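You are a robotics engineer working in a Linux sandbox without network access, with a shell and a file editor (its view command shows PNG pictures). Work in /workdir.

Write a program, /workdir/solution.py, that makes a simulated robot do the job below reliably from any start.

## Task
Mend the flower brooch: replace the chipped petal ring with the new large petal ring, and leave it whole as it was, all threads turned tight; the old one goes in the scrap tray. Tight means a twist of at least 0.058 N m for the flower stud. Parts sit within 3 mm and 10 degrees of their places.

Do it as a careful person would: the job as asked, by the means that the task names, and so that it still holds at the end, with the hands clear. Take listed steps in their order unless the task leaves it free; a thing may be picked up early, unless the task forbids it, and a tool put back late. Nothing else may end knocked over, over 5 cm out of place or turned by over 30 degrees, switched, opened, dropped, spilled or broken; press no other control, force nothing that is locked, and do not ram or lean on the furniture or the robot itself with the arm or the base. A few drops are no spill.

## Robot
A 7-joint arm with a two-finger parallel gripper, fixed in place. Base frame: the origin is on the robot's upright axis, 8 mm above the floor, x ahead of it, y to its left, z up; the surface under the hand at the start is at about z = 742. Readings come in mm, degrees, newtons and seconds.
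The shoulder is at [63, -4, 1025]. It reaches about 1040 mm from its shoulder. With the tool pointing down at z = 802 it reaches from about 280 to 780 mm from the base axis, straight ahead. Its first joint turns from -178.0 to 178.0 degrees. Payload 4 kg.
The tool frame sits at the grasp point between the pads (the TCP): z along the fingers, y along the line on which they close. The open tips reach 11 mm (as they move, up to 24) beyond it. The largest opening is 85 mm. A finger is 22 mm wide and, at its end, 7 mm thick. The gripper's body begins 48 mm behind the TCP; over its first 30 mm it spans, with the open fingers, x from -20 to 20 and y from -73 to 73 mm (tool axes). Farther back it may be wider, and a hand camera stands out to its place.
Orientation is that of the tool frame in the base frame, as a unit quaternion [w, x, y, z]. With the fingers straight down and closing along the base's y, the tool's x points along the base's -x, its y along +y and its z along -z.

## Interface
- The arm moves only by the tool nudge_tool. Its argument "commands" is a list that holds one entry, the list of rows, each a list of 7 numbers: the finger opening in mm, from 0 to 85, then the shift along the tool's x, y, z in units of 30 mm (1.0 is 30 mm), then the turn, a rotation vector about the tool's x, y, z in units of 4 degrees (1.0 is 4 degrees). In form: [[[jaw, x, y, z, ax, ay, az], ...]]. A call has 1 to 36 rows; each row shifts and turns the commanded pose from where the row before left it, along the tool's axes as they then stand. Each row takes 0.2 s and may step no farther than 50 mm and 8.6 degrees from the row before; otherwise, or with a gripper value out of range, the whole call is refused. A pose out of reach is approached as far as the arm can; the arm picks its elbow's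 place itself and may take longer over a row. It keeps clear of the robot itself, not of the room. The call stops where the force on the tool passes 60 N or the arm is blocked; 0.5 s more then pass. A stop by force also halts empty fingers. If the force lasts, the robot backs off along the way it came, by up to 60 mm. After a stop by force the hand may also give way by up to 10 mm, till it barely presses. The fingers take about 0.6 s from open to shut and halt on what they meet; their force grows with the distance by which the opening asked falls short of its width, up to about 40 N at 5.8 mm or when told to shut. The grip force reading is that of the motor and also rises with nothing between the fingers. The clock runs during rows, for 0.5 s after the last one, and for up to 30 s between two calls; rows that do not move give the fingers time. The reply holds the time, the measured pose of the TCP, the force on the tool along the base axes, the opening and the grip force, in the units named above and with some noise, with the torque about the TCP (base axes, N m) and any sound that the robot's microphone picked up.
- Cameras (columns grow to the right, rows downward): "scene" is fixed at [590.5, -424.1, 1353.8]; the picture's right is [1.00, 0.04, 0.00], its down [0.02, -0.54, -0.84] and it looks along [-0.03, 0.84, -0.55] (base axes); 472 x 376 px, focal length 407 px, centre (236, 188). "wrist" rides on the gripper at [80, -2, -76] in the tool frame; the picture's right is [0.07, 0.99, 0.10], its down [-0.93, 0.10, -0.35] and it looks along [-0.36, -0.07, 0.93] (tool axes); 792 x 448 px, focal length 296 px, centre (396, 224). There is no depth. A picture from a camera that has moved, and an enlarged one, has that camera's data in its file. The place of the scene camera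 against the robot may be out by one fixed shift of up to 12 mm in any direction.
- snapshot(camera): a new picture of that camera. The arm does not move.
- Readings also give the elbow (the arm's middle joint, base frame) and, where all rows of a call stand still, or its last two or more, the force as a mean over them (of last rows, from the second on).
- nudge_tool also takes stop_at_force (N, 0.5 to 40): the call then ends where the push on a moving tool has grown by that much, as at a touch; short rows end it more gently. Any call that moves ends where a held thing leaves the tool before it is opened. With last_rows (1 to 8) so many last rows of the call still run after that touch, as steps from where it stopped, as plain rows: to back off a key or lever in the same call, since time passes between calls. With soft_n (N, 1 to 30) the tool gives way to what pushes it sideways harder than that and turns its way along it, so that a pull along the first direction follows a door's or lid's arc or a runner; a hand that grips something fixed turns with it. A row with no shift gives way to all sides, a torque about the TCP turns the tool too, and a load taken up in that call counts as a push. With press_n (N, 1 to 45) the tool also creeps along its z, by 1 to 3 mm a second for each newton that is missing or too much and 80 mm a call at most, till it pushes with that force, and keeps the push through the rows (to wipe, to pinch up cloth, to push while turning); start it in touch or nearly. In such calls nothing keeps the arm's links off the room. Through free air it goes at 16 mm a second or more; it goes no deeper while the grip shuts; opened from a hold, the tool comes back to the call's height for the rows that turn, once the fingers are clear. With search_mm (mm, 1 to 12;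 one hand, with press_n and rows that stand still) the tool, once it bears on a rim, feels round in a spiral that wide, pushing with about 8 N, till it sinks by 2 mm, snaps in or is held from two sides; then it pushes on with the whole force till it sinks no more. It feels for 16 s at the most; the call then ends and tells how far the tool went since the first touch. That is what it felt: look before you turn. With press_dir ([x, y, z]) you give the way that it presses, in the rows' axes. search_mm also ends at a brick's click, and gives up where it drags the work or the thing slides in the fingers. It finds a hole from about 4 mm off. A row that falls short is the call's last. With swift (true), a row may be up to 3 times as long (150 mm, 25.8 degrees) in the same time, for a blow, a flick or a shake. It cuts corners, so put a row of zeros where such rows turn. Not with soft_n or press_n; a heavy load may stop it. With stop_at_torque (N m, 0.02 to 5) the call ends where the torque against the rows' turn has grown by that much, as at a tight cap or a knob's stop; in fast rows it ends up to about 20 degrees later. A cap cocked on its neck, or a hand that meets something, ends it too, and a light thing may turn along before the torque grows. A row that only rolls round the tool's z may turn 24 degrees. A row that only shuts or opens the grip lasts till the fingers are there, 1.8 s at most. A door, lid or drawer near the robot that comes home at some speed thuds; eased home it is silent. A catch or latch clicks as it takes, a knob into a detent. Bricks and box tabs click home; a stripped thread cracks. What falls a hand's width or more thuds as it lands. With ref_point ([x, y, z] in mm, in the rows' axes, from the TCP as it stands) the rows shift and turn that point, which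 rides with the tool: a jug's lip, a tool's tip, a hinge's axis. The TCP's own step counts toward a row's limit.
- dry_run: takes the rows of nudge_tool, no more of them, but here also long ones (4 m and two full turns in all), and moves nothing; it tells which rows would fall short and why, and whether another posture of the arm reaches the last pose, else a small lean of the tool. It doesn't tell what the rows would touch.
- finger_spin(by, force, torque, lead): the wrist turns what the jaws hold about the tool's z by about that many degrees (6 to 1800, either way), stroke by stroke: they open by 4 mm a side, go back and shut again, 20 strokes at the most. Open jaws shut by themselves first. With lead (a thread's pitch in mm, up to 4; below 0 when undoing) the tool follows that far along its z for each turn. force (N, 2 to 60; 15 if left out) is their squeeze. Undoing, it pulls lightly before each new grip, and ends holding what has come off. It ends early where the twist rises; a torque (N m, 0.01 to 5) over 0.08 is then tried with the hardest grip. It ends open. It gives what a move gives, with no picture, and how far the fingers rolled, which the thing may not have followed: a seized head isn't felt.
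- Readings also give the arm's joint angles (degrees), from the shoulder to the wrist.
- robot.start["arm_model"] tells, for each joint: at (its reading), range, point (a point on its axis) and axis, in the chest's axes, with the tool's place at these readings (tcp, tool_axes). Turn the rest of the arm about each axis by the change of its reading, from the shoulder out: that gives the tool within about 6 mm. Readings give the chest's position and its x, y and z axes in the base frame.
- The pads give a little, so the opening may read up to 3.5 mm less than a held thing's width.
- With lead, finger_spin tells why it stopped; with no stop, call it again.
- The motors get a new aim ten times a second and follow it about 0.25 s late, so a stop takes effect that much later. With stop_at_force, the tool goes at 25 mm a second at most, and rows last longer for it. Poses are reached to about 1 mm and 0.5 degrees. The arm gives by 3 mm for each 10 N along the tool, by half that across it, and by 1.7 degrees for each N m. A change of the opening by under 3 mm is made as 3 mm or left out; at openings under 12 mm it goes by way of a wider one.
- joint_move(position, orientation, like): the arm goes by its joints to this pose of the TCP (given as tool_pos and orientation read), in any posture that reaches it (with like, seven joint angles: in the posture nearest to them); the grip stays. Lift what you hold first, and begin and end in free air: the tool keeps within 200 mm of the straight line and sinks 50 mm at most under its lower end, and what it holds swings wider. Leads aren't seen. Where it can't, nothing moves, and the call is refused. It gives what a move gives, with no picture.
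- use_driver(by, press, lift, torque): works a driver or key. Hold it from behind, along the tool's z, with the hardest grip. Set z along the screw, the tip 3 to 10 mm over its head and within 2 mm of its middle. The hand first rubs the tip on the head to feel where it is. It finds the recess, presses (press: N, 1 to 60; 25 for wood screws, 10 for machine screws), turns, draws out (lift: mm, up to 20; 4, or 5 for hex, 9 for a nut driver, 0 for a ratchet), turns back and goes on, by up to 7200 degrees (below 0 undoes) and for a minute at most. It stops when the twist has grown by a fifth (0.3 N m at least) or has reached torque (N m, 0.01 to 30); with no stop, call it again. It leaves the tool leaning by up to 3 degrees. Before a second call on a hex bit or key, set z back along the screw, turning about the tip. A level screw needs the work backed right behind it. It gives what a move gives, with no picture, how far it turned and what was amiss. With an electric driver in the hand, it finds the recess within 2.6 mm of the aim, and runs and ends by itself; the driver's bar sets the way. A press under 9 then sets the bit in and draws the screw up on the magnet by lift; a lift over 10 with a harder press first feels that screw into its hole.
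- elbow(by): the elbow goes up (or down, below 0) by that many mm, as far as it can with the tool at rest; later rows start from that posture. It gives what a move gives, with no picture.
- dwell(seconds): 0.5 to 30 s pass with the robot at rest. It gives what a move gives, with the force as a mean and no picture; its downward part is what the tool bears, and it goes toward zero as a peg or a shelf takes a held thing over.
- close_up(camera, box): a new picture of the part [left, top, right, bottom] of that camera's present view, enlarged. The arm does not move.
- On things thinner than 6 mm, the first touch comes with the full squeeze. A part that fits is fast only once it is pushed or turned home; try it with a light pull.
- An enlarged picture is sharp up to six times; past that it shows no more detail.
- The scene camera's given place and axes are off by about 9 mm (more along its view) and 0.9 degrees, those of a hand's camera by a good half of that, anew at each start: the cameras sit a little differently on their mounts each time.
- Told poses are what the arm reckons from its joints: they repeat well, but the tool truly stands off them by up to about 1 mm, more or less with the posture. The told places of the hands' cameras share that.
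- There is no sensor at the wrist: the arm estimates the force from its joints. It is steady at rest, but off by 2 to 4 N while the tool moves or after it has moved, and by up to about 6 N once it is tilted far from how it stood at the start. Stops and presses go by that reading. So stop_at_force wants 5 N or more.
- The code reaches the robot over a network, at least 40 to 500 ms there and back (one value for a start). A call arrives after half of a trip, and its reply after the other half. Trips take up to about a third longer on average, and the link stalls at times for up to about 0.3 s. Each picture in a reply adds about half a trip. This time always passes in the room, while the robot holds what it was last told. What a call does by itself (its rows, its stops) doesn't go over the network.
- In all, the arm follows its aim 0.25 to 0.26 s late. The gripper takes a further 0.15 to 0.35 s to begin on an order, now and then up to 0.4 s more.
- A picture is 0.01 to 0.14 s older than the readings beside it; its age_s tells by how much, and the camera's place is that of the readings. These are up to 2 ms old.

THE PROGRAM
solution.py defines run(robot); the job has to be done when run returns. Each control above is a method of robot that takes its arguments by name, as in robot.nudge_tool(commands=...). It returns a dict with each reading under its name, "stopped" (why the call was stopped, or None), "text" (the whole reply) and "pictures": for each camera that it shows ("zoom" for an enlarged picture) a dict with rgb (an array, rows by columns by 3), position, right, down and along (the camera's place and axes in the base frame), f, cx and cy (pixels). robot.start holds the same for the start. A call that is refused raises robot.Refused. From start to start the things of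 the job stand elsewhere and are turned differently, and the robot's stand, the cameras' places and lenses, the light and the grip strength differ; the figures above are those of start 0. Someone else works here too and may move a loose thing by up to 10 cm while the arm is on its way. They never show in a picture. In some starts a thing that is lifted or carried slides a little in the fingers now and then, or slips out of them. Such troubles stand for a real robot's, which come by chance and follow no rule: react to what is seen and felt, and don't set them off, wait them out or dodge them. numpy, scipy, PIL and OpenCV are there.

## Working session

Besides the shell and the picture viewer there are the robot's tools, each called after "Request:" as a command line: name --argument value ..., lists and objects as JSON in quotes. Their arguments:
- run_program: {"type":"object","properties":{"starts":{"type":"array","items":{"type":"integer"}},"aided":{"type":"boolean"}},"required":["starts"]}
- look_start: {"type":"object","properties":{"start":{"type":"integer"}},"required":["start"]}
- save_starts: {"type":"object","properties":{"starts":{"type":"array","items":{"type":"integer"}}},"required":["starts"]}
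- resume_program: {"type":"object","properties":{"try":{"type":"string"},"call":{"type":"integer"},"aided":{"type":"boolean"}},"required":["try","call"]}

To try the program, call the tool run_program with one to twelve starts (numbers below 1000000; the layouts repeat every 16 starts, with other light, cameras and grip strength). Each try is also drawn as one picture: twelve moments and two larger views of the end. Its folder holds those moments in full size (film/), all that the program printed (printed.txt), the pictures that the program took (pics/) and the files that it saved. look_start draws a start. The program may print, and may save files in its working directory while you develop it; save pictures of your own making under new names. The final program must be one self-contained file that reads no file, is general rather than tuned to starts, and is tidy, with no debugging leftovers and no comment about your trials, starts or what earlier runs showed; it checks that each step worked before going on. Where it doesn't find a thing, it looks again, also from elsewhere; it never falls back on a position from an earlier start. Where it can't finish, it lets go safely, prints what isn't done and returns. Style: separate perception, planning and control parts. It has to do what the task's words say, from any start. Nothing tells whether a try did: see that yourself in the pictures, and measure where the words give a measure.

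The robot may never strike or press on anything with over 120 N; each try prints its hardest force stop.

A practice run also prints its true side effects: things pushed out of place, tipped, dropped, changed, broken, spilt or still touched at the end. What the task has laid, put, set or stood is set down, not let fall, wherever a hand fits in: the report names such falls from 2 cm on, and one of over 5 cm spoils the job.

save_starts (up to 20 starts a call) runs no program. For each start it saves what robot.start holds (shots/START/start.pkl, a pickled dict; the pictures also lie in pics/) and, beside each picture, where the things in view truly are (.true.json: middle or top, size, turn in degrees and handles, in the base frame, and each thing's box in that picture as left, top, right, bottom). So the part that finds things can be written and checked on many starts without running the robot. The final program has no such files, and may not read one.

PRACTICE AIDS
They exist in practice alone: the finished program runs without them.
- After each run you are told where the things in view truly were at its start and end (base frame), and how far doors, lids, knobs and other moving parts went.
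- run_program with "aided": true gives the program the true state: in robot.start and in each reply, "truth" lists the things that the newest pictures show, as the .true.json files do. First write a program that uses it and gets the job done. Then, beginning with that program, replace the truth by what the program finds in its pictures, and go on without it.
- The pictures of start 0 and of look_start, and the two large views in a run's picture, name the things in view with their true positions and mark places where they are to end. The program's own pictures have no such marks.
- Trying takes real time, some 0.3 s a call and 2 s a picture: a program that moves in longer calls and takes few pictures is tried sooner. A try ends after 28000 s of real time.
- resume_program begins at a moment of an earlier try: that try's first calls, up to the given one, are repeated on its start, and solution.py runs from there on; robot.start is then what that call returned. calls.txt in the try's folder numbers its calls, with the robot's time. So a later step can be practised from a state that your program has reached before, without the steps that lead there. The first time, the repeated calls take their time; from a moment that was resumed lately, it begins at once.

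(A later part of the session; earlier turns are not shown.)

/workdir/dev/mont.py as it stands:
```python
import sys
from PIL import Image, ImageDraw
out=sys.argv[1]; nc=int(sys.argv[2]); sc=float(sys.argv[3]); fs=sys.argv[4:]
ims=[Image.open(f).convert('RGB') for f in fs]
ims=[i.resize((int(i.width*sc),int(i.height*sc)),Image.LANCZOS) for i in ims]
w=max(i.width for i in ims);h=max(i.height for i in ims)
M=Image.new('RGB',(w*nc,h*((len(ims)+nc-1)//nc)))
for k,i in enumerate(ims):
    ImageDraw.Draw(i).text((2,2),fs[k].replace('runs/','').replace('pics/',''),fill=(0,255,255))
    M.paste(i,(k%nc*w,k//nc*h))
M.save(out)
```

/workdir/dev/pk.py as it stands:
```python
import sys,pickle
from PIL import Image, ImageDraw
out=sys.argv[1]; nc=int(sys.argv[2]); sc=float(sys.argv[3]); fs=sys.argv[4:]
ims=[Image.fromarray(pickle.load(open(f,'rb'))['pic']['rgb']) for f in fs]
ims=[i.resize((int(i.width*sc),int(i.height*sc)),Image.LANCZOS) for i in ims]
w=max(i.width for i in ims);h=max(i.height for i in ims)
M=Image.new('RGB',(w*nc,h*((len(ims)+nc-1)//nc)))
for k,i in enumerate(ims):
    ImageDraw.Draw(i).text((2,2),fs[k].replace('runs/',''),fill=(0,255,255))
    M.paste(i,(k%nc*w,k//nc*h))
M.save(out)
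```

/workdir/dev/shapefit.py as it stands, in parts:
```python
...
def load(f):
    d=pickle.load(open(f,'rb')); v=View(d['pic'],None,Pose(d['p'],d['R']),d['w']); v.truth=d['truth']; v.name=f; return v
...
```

View /workdir/start0/pics/000_scene.png

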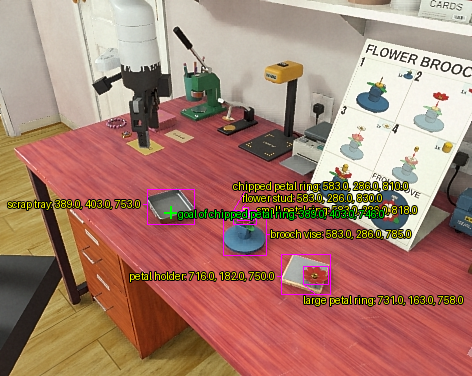

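View /workdir/start0/pics/000_wrist.png

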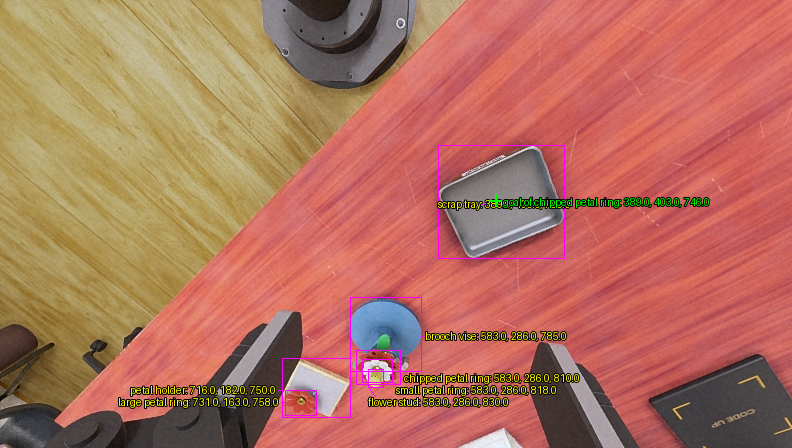

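```bash
cd /workdir && cat dev/f5.py; cat dev/f6.py; ls runs runs/007_start2 runs/004_start0 runs/005_start0 shots/0 shots/0/pics; cat shots/0/pics/*scene*.true.json | head -c 3500
```

```text
exec(open('/workdir/dev/shapefit.py').read()); exec(open('/workdir/src/40_fit.py').read())
import json
from PIL import Image
x=pickle.load(open('/workdir/dev/x2.pkl','rb'))
VS={}
def old(n):
    d=json.load(open(f'/workdir/runs/002_start0/pics/{n}_zoom.json')); d['rgb']=np.array(Image.open(f'/workdir/runs/002_start0/pics/{n}_zoom.png').convert('RGB')); v=View(d); v.name=n; return v
VS[0]=[old(n) for n in ('005','008','012','015')]
for st in (7,4,10,5,2): VS[st]=[load(f) for f in sorted(glob.glob(f'/workdir/runs/007_start{st}/v*cal.pkl')+glob.glob(f'/workdir/runs/007_start{st}/v*_far.pkl'))]
def P(st,dz): return lambda x:(upright([x[f'x{st}'],x[f'y{st}'],x[f'z{st}']+dz*x[f's{st}']],x[f'a{st}']),x[f's{st}'])
def show(fr): print({k:round(float(x[k]),2) for k in fr})
def G(r,n): return load(glob.glob(f'/workdir/runs/00{r}_start0/v{n:03d}*')[0])
W=lambda dz:[Lobe(45*i,11.8,5+dz,18,[7.5,6.3,2]) for i in range(8)]+[Barrel(8,dz,24+dz)]
L=lambda dz:[Lobe(45*i,x['Lr'],x['Lz']+dz,x['Lt'],[x['La']+.5,x['Lb']+.5,2]) for i in range(8)]
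x.update(la=-25,lb=-155,lr=24,lz=60,lt=0,lA=14.5,lB=7.5,lC=1.5)
lv=lambda x:[Lobe(x[k],x['lr'],x['lz'],x['lt'],[x['lA'],x['lB'],x['lC']]) for k in('la','lb')]
post=[G(4,14),G(4,15)]
it=[(v,lv,P(0,-72.8),corr(0),[Barrel(14,60,64)]) for v in post]+[(v,lv,P(st,-72.8),corr(st),W(72.8)+L(63.8)+[Barrel(14,60,64)]) for st in (4,5,0) for v in VS[st]]
fr=['la','lb','lr','lz','lt','lA','lB','lC']; solve(it,x,fr,{},[3,2,1.5,1,.7]); show(fr)
x.update(dr=12.5,dz=63.2,pr=1.6,pz=85.5)
dv=lambda x:[Rim(x['dr'],x['dz']),Barrel(x['pr'],64,85.5,12),Lobe(0,0,x['pz'],0,[x['pr'],x['pr'],1.3],12)]
it1=[(v,dv,P(0,-72.8),corr(0),[]) for v in post]
fr=['dr','dz','pr','pz']; solve(it1,x,fr,{},[1.5,1,.7]); show(fr)
# hubs
def free(name,p,yaw,st):
    for i in range(6): x[f'{name}{i}']=0
    return lambda x:(nudged(upright(p,yaw),np.array([x[f'{name}{i}'] for i in range(6)])),x[f's{st}'])
itn=[]
for st in (4,5,10,7,2):
    vs=[load(f) for f in sorted(glob.glob(f'/workdir/runs/007_start{st}/v*_new.pkl')+glob.glob(f'/workdir/runs/007_start{st}/v*_nfar.pkl'))]
    t=vs[-1].truth['large petal ring']; pf=free(f'n{st}',np.array(t['centre'])-5.3*UP,t['yaw'],st)
    ii=[(v,lambda x:petals(x,'L'),pf,corr(st),[Barrel(7,0,9)]) for v in vs]
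    fr=[f'n{st}{i}' for i in range(6)]; solve(ii,x,fr,{},[3,2,1.5,1,.7]); print(np.array([x[k] for k in fr]),t['tilt'])
    itn+=ii
x.update(hr=6.2,hz=8.8,ir=2.3,iz=8.2,Hr=7,Hz=7.3,Ir=2.3,Iz=7)
hub=lambda x:[Rim(x['hr'],x['hz'],24),Rim(x['ir'],x['iz'],12)]
ith=[(v,hub,pf,cf,[]) for v,_,pf,cf,_ in itn]
fr=['hr','hz','ir','iz']; solve(ith,x,fr,{},[1,.7,.5]); show(fr)
itw=[]
for k,(v,p) in enumerate(((G(4,10),[470,250,742]),(G(4,4),[583,286,813.5]),(G(4,8),[582.5,286.5,839]),(G(4,9),[470,250,742]))):
    pf=free(f'w{k}_',np.array(p,float),-34,0); ii=[(v,lambda x:petals(x,'w'),pf,corr(0),[Barrel(7.5,0,8)])]
    fr=[f'w{k}_{i}' for i in range(6)]; solve(ii,x,fr,{},[2,1.5,1,.7]); print(np.array([x[k] for k in fr]), (v.tool.inverse()@pf(x)[0]).p); itw+=ii
Hub=lambda x:[Rim(x['Hr'],x['Hz'],24),Rim(x['Ir'],x['Iz'],12)]
itH=[(v,Hub,pf,cf,[]) for v,_,pf,cf,_ in itw]
fr=['Hr','Hz','Ir','Iz']; solve(itH,x,fr,{},[1,.7,.5]); show(fr)
x.update(sr=7.05,sh=12,ds=6.6,dc=3.5,dh=12.8)
sv=lambda x:[Barrel(x['sr'],0,x['sh'],8),Rim(x['sr'],0.0),Rim(x['sr'],x['sh']),Lobe(0,0,x['dh'],0,[x['ds'],x['ds'],x['dc']])]
its=[(v,sv,P(st,7.9),corr(st),[]) for st,v in ((0,VS[0][3]),(4,VS[4][2]),(4,VS[4][5]),(4,VS[4][7]))]
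its+=[(G(4,6),sv,free('sp',np.array([520,201,742.]),0,0),corr(0),[]),(G(4,3),sv,free('sh',np.array([584,285,861.]),0,0),corr(0),[])]
pickle.dump(x,open('/workdir/dev/x3.pkl','wb'))
draw(it1+ith[1:3]+itH[0:3:2]+its,x,'/workdir/pics/m.png',nc=4,size=400)
exec(open('/workdir/dev/shapefit.py').read()); exec(open('/workdir/src/40_fit.py').read())
import json
from PIL import Image
x=pickle.load(open('/workdir/dev/x2.pkl','rb'))
VS={}
def old(n):
    d=json.load(open(f'/workdir/runs/002_start0/pics/{n}_zoom.json')); d['rgb']=np.array(Image.open(f'/workdir/runs/002_start0/pics/{n}_zoom.png').convert('RGB')); v=View(d); v.name=n; return v
VS[0]=[old(n) for n in ('005','008','012','015')]
for st in (7,4,10,5,2): VS[st]=[load(f) for f in sorted(glob.glob(f'/workdir/runs/007_start{st}/v*cal.pkl')+glob.glob(f'/workdir/runs/007_start{st}/v*_far.pkl'))]
def P(st,dz): return lambda x:(upright([x[f'x{st}'],x[f'y{st}'],x[f'z{st}']+dz*x[f's{st}']],x[f'a{st}']),x[f's{st}'])
def show(fr): print({k:round(float(x[k]),2) for k in fr})
def G(r,n): return load(glob.glob(f'/workdir/runs/00{r}_start0/v{n:03d}*')[0])
W=lambda dz:[Lobe(45*i,11.8,5+dz,18,[7.5,6.3,2]) for i in range(8)]+[Barrel(8,dz,24+dz)]
L=lambda dz:[Lobe(45*i,x['Lr'],x['Lz']+dz,x['Lt'],[x['La']+.5,x['Lb']+.5,2]) for i in range(8)]
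def free(name,p,yaw,st):
    for i in range(6): x[f'{name}{i}']=0
    return lambda x:(nudged(upright(p,yaw),np.array([x[f'{name}{i}'] for i in range(6)])),x[f's{st}'])

x.update(sr=7.0,sh=12,ds=6.4,dc=3.3,dh=13,lo=0.8)
sv=lambda x:[Barrel(x['sr'],x['lo'],x['sh'],8),Rim(x['sr'],x['lo']),Rim(x['sr'],x['sh']),Rim(x['ds'],x['dh']),Lobe(0,0,x['dh'],0,[x['ds'],x['ds'],x['dc']])]
its=[(v,sv,P(st,7.6),corr(st),[]) for st in (4,5,7) for v in VS[st]]
fr=['sr','sh','ds','dc','dh','lo']; solve(its,x,fr,{},[1,.7,.5]); show(fr)
i2=[(G(4,6),sv,free('sp',np.array([520,201,742.]),0,0),corr(0),[]),(G(4,3),sv,free('sh_',np.array([584,285,861.]),0,0),corr(0),[]),(G(4,5),sv,free('sd',np.array([520,201,742.]),0,0),corr(0),[])]
for i,k in zip(i2,('sp','sh_','sd')):
    fr=[f'{k}{j}' for j in range(5)]; solve([i],x,fr,{f'{k}3':(0,1),f'{k}4':(0,1)},[1.5,1,.7,.5]); show(fr); print((i[0].tool.inverse()@i[2](x)[0]).p)
draw(its[1:9:2]+[its[-1]]+i2,x,'/workdir/pics/m.png',nc=4,size=380)
runs:
002_start0
003_start0
004_start0
005_start0
006_start0
007_start0
007_start1
007_start10
007_start11
007_start2
007_start3
007_start4
007_start5
007_start6
007_start7
007_start8
007_start9

runs/004_start0:
calls.txt
film
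film.png
pics
printed.txt
solution.py
v001_spun.pkl
v002_spun.pkl
v003_studheld.pkl
v004_nostud.pkl
v005_studdown.pkl
v006_studpark.pkl
v007_wgrip.pkl
v008_wheld.pkl
v009_wdown.pkl
v010_wpark.pkl
v011_chip.pkl
v012_cgrip.pkl
v013_cheld.pkl
v014_post.pkl
v015_post.pkl

runs/005_start0:
calls.txt
film
film.png
pics
printed.txt
solution.py
v001_ngrip.pkl
v002_nheld.pkl
v003_non.pkl
v004_wheld.pkl
v005_won.pkl
v006_sheld.pkl
v007_son.pkl
v008_spun.pkl
v009_spun.pkl
v010_spun.pkl

runs/007_start2:
calls.txt
film
film.png
pics
printed.txt
solution.py
v001_survey.pkl
v002_tile.pkl
v003_tile.pkl
v004_far.pkl
v005_nfar.pkl
v006_cal.pkl
v007_cal.pkl
v008_cal.pkl
v009_cal.pkl
v010_cal.pkl
v011_cal.pkl
v012_cal.pkl
v013_cal.pkl
v014_tray.pkl
v015_nwide.pkl

shots/0:
pics
start.pkl

shots/0/pics:
000_scene.json
000_scene.png
000_scene.true.json
000_wrist.json
000_wrist.png
000_wrist.true.json
{"time_s": 0.0, "things": [{"name": "brooch vise", "centre": [583.0, 286.0, 785.0], "size": [98.0, 98.0, 86.0], "yaw": -34.0, "tilt": 0, "foot_top_z": [742.0, 828.0], "box": [223, 217, 266, 255]}, {"name": "large petal ring", "centre": [731.0, 163.0, 758.0], "size": [53.0, 53.0, 10.0], "yaw": -21.0, "tilt": 0, "foot_top_z": [753.0, 763.0], "box": [303, 266, 328, 284]}, {"name": "small petal ring", "centre": [583.0, 286.0, 818.0], "size": [36.0, 36.0, 8.0], "yaw": -34.0, "tilt": 0, "foot_top_z": [814.0, 821.0], "box": [237, 210, 253, 220]}, {"name": "flower stud", "centre": [583.0, 286.0, 830.0], "size": [14.0, 14.0, 16.0], "yaw": -179.0, "tilt": 0, "foot_top_z": [822.0, 838.0], "box": [242, 207, 248, 215]}, {"name": "chipped petal ring", "centre": [583.0, 286.0, 810.0], "size": [53.0, 53.0, 10.0], "yaw": -34.0, "tilt": 0, "foot_top_z": [805.0, 815.0], "box": [233, 210, 256, 224]}, {"name": "brooch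 scrap", "top": [389.0, 403.0, 746.0], "size": [102.0, 84.0], "yaw": -59.0}, {"name": "scrap tray", "centre": [389.0, 403.0, 753.0], "size": [112.0, 93.0, 20.0], "yaw": -59.0, "tilt": 0, "foot_top_z": [742.0, 763.0], "box": [147, 189, 194, 224]}, {"name": "petal holder", "centre": [716.0, 182.0, 750.0], "size": [85.0, 85.0, 16.0], "yaw": -21.0, "tilt": 0, "foot_top_z": [742.0, 758.0], "box": [281, 254, 330, 294]}]}
```

```bash
cd /workdir && python3 dev/mont.py pics/m.png 4 0.95 $(for i in $(seq 0 15); do echo shots/$i/pics/000_scene.png; done); python3 - <<'E'
import pickle,json,numpy as np
for i in range(16):
    s=pickle.load(open(f'shots/{i}/start.pkl','rb'))
    T={}
    for c in ('scene','wrist'):
        for t in json.load(open(f'shots/{i}/pics/000_{c}.true.json'))['things']: T[t['name']]=t
    g=lambda n:(T[n].get('centre') or T[n].get('top')) if n in T else None
    print(i,s['tool_pos'],s['joint angles'][6],g('brooch vise'),T['brooch vise']['foot_top_z'][0],g('scrap tray'),g('large petal ring'),np.round(s['pictures']['scene']['position']))
print(s['arm_model'])
E
```

```text
0 [380.6, 318.7, 1001.8] 132.4 [583.0, 286.0, 785.0] 742.0 [389.0, 403.0, 753.0] [731.0, 163.0, 758.0] [ 590. -424. 1354.]
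1 [337.5, 312.3, 1015.0] 131.8 [501.0, 263.0, 802.0] 758.0 [383.0, 412.0, 769.0] [698.0, 138.0, 775.0] [ 790. -132. 1624.]
2 [459.8, 8.9, 1066.7] 136.2 [505.0, 460.0, 797.0] 754.0 None [562.0, 294.0, 770.0] [ 853. -142. 1411.]
3 [541.8, 41.2, 1003.4] 151.8 [551.0, 179.0, 796.0] 753.0 [487.0, 373.0, 764.0] [659.0, 94.0, 758.0] [  92.  334. 1589.]
4 [415.9, 280.9, 1075.5] 140.6 [511.0, 437.0, 795.0] 752.0 [331.0, 502.0, 762.0] [647.0, 244.0, 768.0] [ 905. -166. 1384.]
5 [444.4, 51.2, 1052.0] 150.7 [536.0, 334.0, 797.0] 754.0 None [721.0, 127.0, 769.0] [ 910. -343. 1349.]
6 [462.7, -63.0, 1104.3] -161.9 [574.0, 362.0, 797.0] 755.0 None [689.0, 327.0, 761.0] [ 681. -260. 1560.]
7 [335.0, 314.3, 1083.9] 130.7 [456.0, 444.0, 792.0] 747.0 [265.0, 520.0, 758.0] [544.0, 281.0, 764.0] [-200.  565. 1440.]
8 [281.7, 323.8, 1096.0] 124.5 [445.0, 297.0, 787.0] 743.0 [349.0, 428.0, 753.0] [648.0, 165.0, 748.0] [ 806. -343. 1330.]
9 [252.4, 383.8, 1055.5] 116.7 [488.0, 478.0, 787.0] 744.0 [343.0, 570.0, 755.0] [594.0, 212.0, 750.0] [ 630. -132. 1541.]
10 [532.7, -108.6, 1006.2] -149.7 [557.0, 324.0, 797.0] 754.0 None [649.0, 152.0, 769.0] [ 790. -377. 1358.]
11 [411.8, -100.5, 1086.0] -158.4 [552.0, 254.0, 793.0] 749.0 None [738.0, 128.0, 765.0] [ 617. -367. 1534.]
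12 [343.9, 308.8, 1031.9] 130.6 [497.0, 170.0, 794.0] 751.0 [346.0, 380.0, 762.0] [603.0, 77.0, 767.0] [ 620. -315. 1566.]
13 [430.6, -63.0, 1109.7] -134.6 [612.0, 333.0, 798.0] 753.0 None [676.0, 132.0, 769.0] [ 763. -367. 1440.]
14 [474.3, 264.1, 1026.6] 141.4 [558.0, 407.0, 791.0] 747.0 [346.0, 539.0, 758.0] [593.0, 219.0, 763.0] [ -85.  622. 1497.]
15 [406.1, 318.7, 1010.9] 134.4 [492.0, 514.0, 796.0] 751.0 [334.0, 609.0, 762.0] [580.0, 375.0, 767.0] [-162.  549. 1450.]
{'at': [36.91, 24.05, -8.36, 82.76, 3.48, 73.34, 134.43], 'range': [[-175.0, 175.0], [-126.0, 126.0], [-175.0, 175.0], [2.0, 145.0], [-175.0, 175.0], [-117.0, 117.0], [-175.0, 175.0]], 'point': [[60.0, 0.0, -128.4], [63.2, -4.3, 0.0], [135.6, 42.1, 192.1], [199.7, 98.1, 384.6], [335.1, 245.3, 325.6], [406.1, 317.9, 295.5], [406.1, 318.4, 128.0]], 'axis': [[0.0, 0.0, 1.0], [-0.6006, 0.7996, 0.0], [-0.3258, -0.2447, -0.9132], [-0.7003, 0.7113, 0.0592], [-0.6711, -0.6845, 0.2848], [-0.7138, 0.7003, 0.001], [-0.0006, -0.0021, 1.0]], 'slides': [False, False, False, False, False, False, False], 'tcp': [406.1, 318.7, -14.0], 'tool_axes': [[-1.0, 0.0004, -0.0006], [0.0004, 1.0, 0.0021], [0.0006, 0.0021, -1.0]]}
```

View /workdir/pics/m.png

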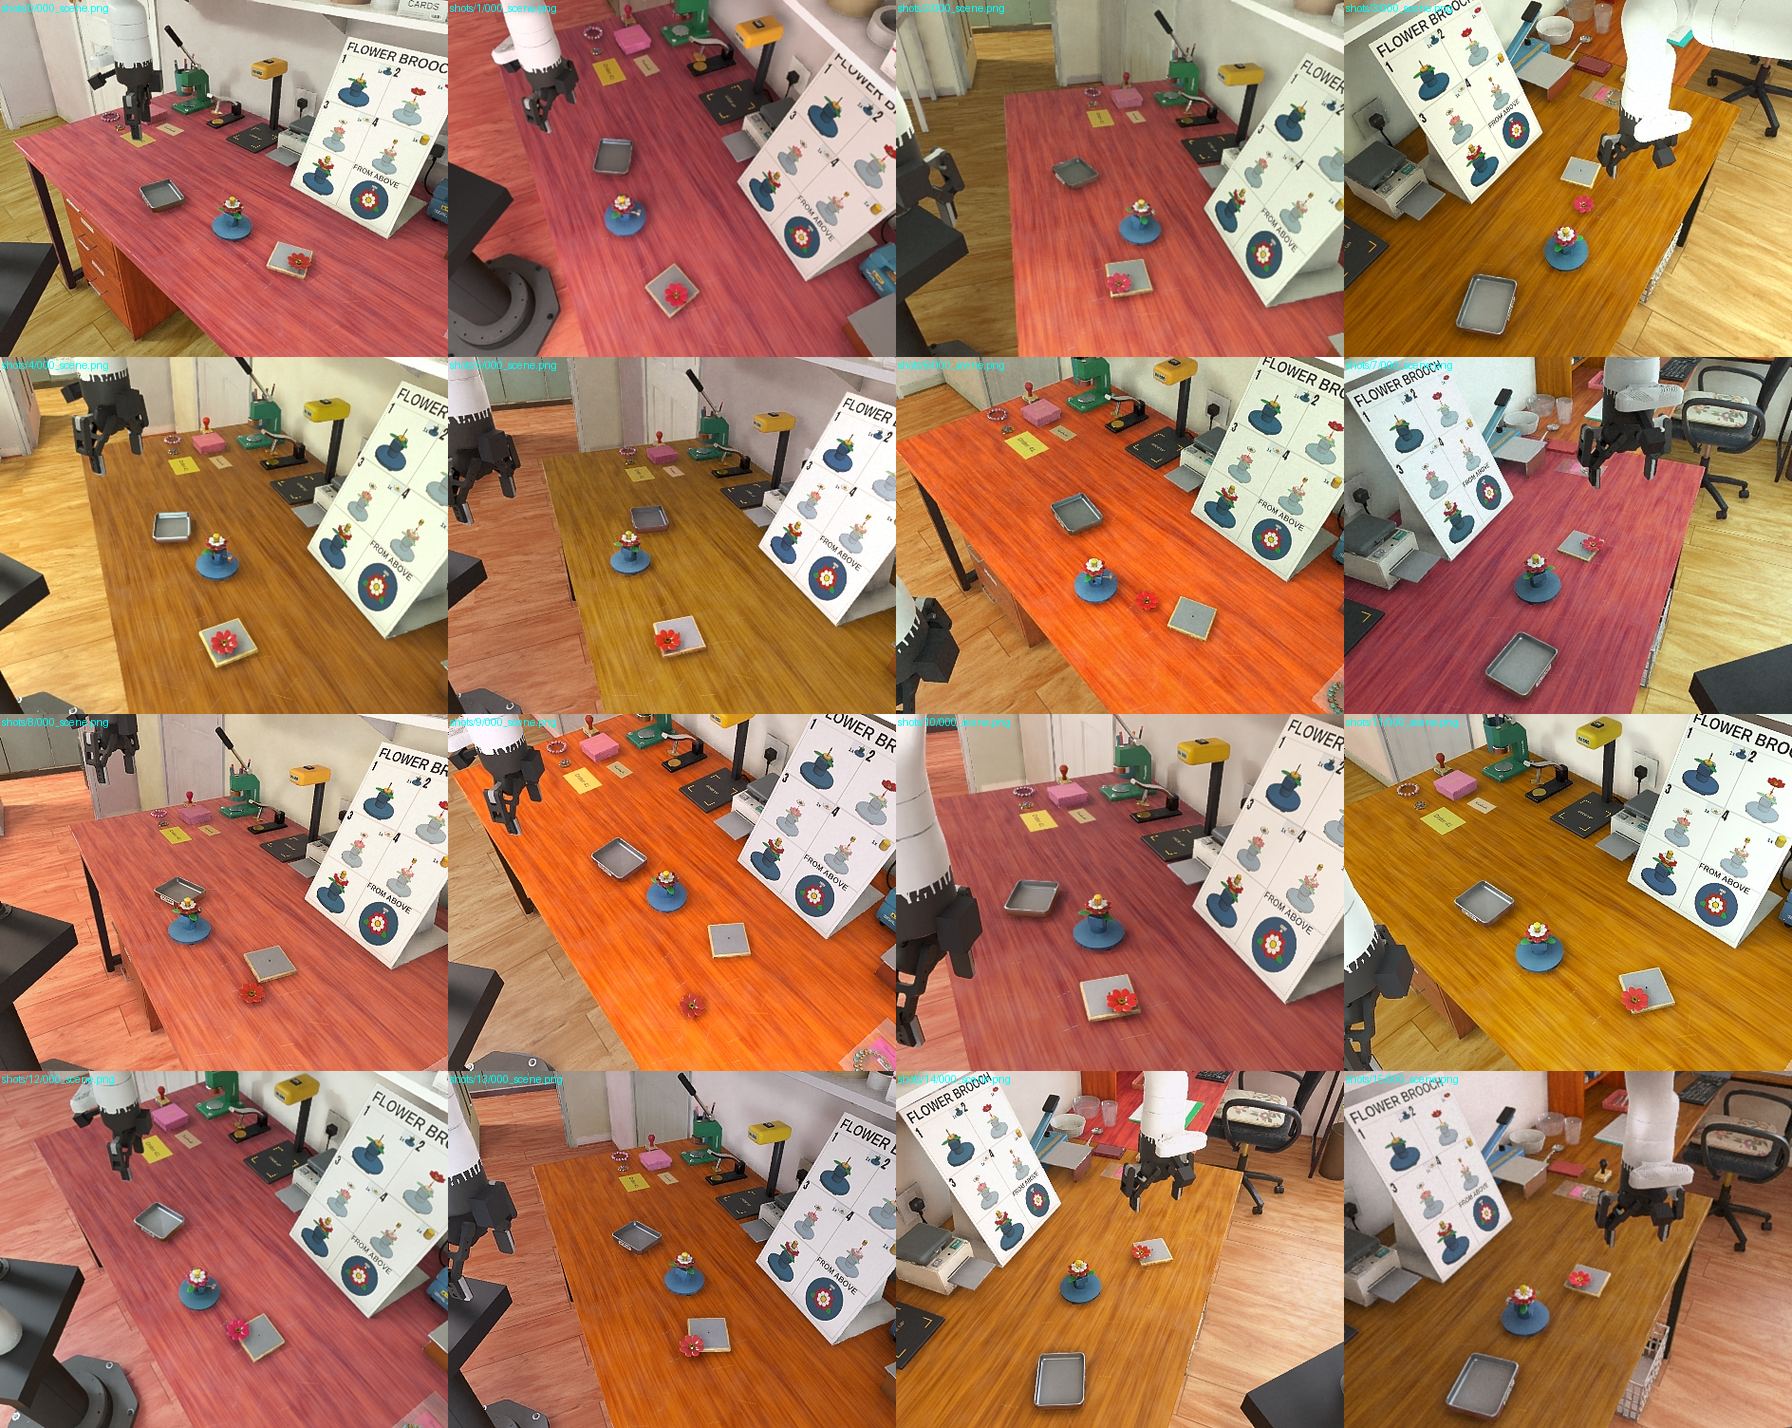

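```bash
cd /workdir && for i in 0 1 2 3 4 5 6 7 8 9 10 11; do tail -n 2 runs/007_start$i/printed.txt | tr '\n' ' '; echo; done; ls runs/007_start2/pics | head -8; cat runs/007_start2/pics/002*.json | head -c 900; echo; head -c 1200 runs/005_start0/calls.txt; python3 dev/pk.py pics/m.png 3 0.7 runs/004_start0/v0{03,06,08,11,13,14}*.pkl runs/007_start2/v01[4-6]*.pkl
```

```text
[731. 163. 758.] [731.0, 163.0, 758.0] [731. 163. 758.] [731.0, 163.0, 758.0] [-11.6  -4.6   0.7] 
    raise Refused(got["refused"]) Refused: -48 is not a number from 0 to 448 
    raise Refused(got["refused"]) Refused: -1 is not a number from 0 to 448 
    raise Refused(got["refused"]) Refused: -69 is not a number from 0 to 448 
[647. 244. 768.] [647.0, 244.0, 768.0] [647. 244. 768.] [647.0, 244.0, 768.0] [-1.3 -0.1 -1.5] 
[721. 127. 769.] [721.0, 127.0, 769.0] [721. 127. 769.] [721.0, 127.0, 769.0] [-0.5  0.5 -0.4] 
    raise Refused(got["refused"]) Refused: -34 is not a number from 0 to 448 
[544. 281. 764.] [544.0, 281.0, 764.0] [544. 281. 764.] [544.0, 281.0, 764.0] [-0.9  0.1 -1.4] 
    raise Refused(got["refused"]) Refused: -61 is not a number from 0 to 448 
[594. 212. 750.] [594.0, 212.0, 750.0] [594. 212. 750.] [594.0, 212.0, 750.0] [ 0.3 -0.5 -4.2] 
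[649. 152. 769.] [649.0, 152.0, 769.0] [649. 152. 769.] [649.0, 152.0, 769.0] [-1.   1.4 -1.1] 
    raise Refused(got["refused"]) Refused: -14 is not a number from 0 to 448 
000_scene.json
000_scene.png
000_wrist.json
000_wrist.png
001_wrist.json
001_wrist.png
004_wrist.json
004_wrist.png

1 7.1 s joint_move
2 8.0 s nudge_tool
3 8.8 s nudge_tool
4 10.3 s nudge_tool
5 12.1 s nudge_tool
6 12.9 s nudge_tool
7 13.8 s nudge_tool
8 15.3 s nudge_tool
9 16.1 s nudge_tool
10 17.0 s nudge_tool
11 17.9 s nudge_tool
12 18.7 s nudge_tool
13 19.6 s nudge_tool
14 20.5 s nudge_tool
15 21.3 s nudge_tool
16 22.2 s nudge_tool
17 23.1 s nudge_tool
18 23.9 s nudge_tool
19 24.8 s nudge_tool
20 25.6 s nudge_tool
21 26.5 s nudge_tool
22 27.4 s nudge_tool
23 28.2 s nudge_tool
24 29.1 s nudge_tool
25 30.2 s nudge_tool
26 31.2 s nudge_tool
27 32.3 s nudge_tool
28 32.5 s snapshot
29 32.7 s close_up
30 33.9 s nudge_tool
31 34.9 s nudge_tool
32 35.1 s snapshot
33 35.4 s close_up
34 37.5 s nudge_tool
35 39.5 s nudge_tool
36 39.6 s snapshot
37 39.9 s close_up
38 117.3 s finger_spin
39 117.5 s snapshot
40 186.8 s finger_spin
41 186.9 s close_up
42 255.3 s finger_spin
43 255.4 s close_up
44 257.6 s nudge_tool
45 257.8 s close_up
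46 266.7 s joint_move
47 266.8 s close_up
48 268.4 s nudge_tool
49 269.9 s nudge_tool
50 272.8 s nudge_tool
51 273.0 s close_up
52 274.9 s nudge_tool
53 276.0 s nudge_tool
54 276.2 s close_up
55 277.5 s nudge_tool
56 279.0 s nudge_tool
57 280.7 s nudge_tool
58 282.7 s nudge_tcat: 'runs/007_start2/pics/002*.json': No such file or directory
```

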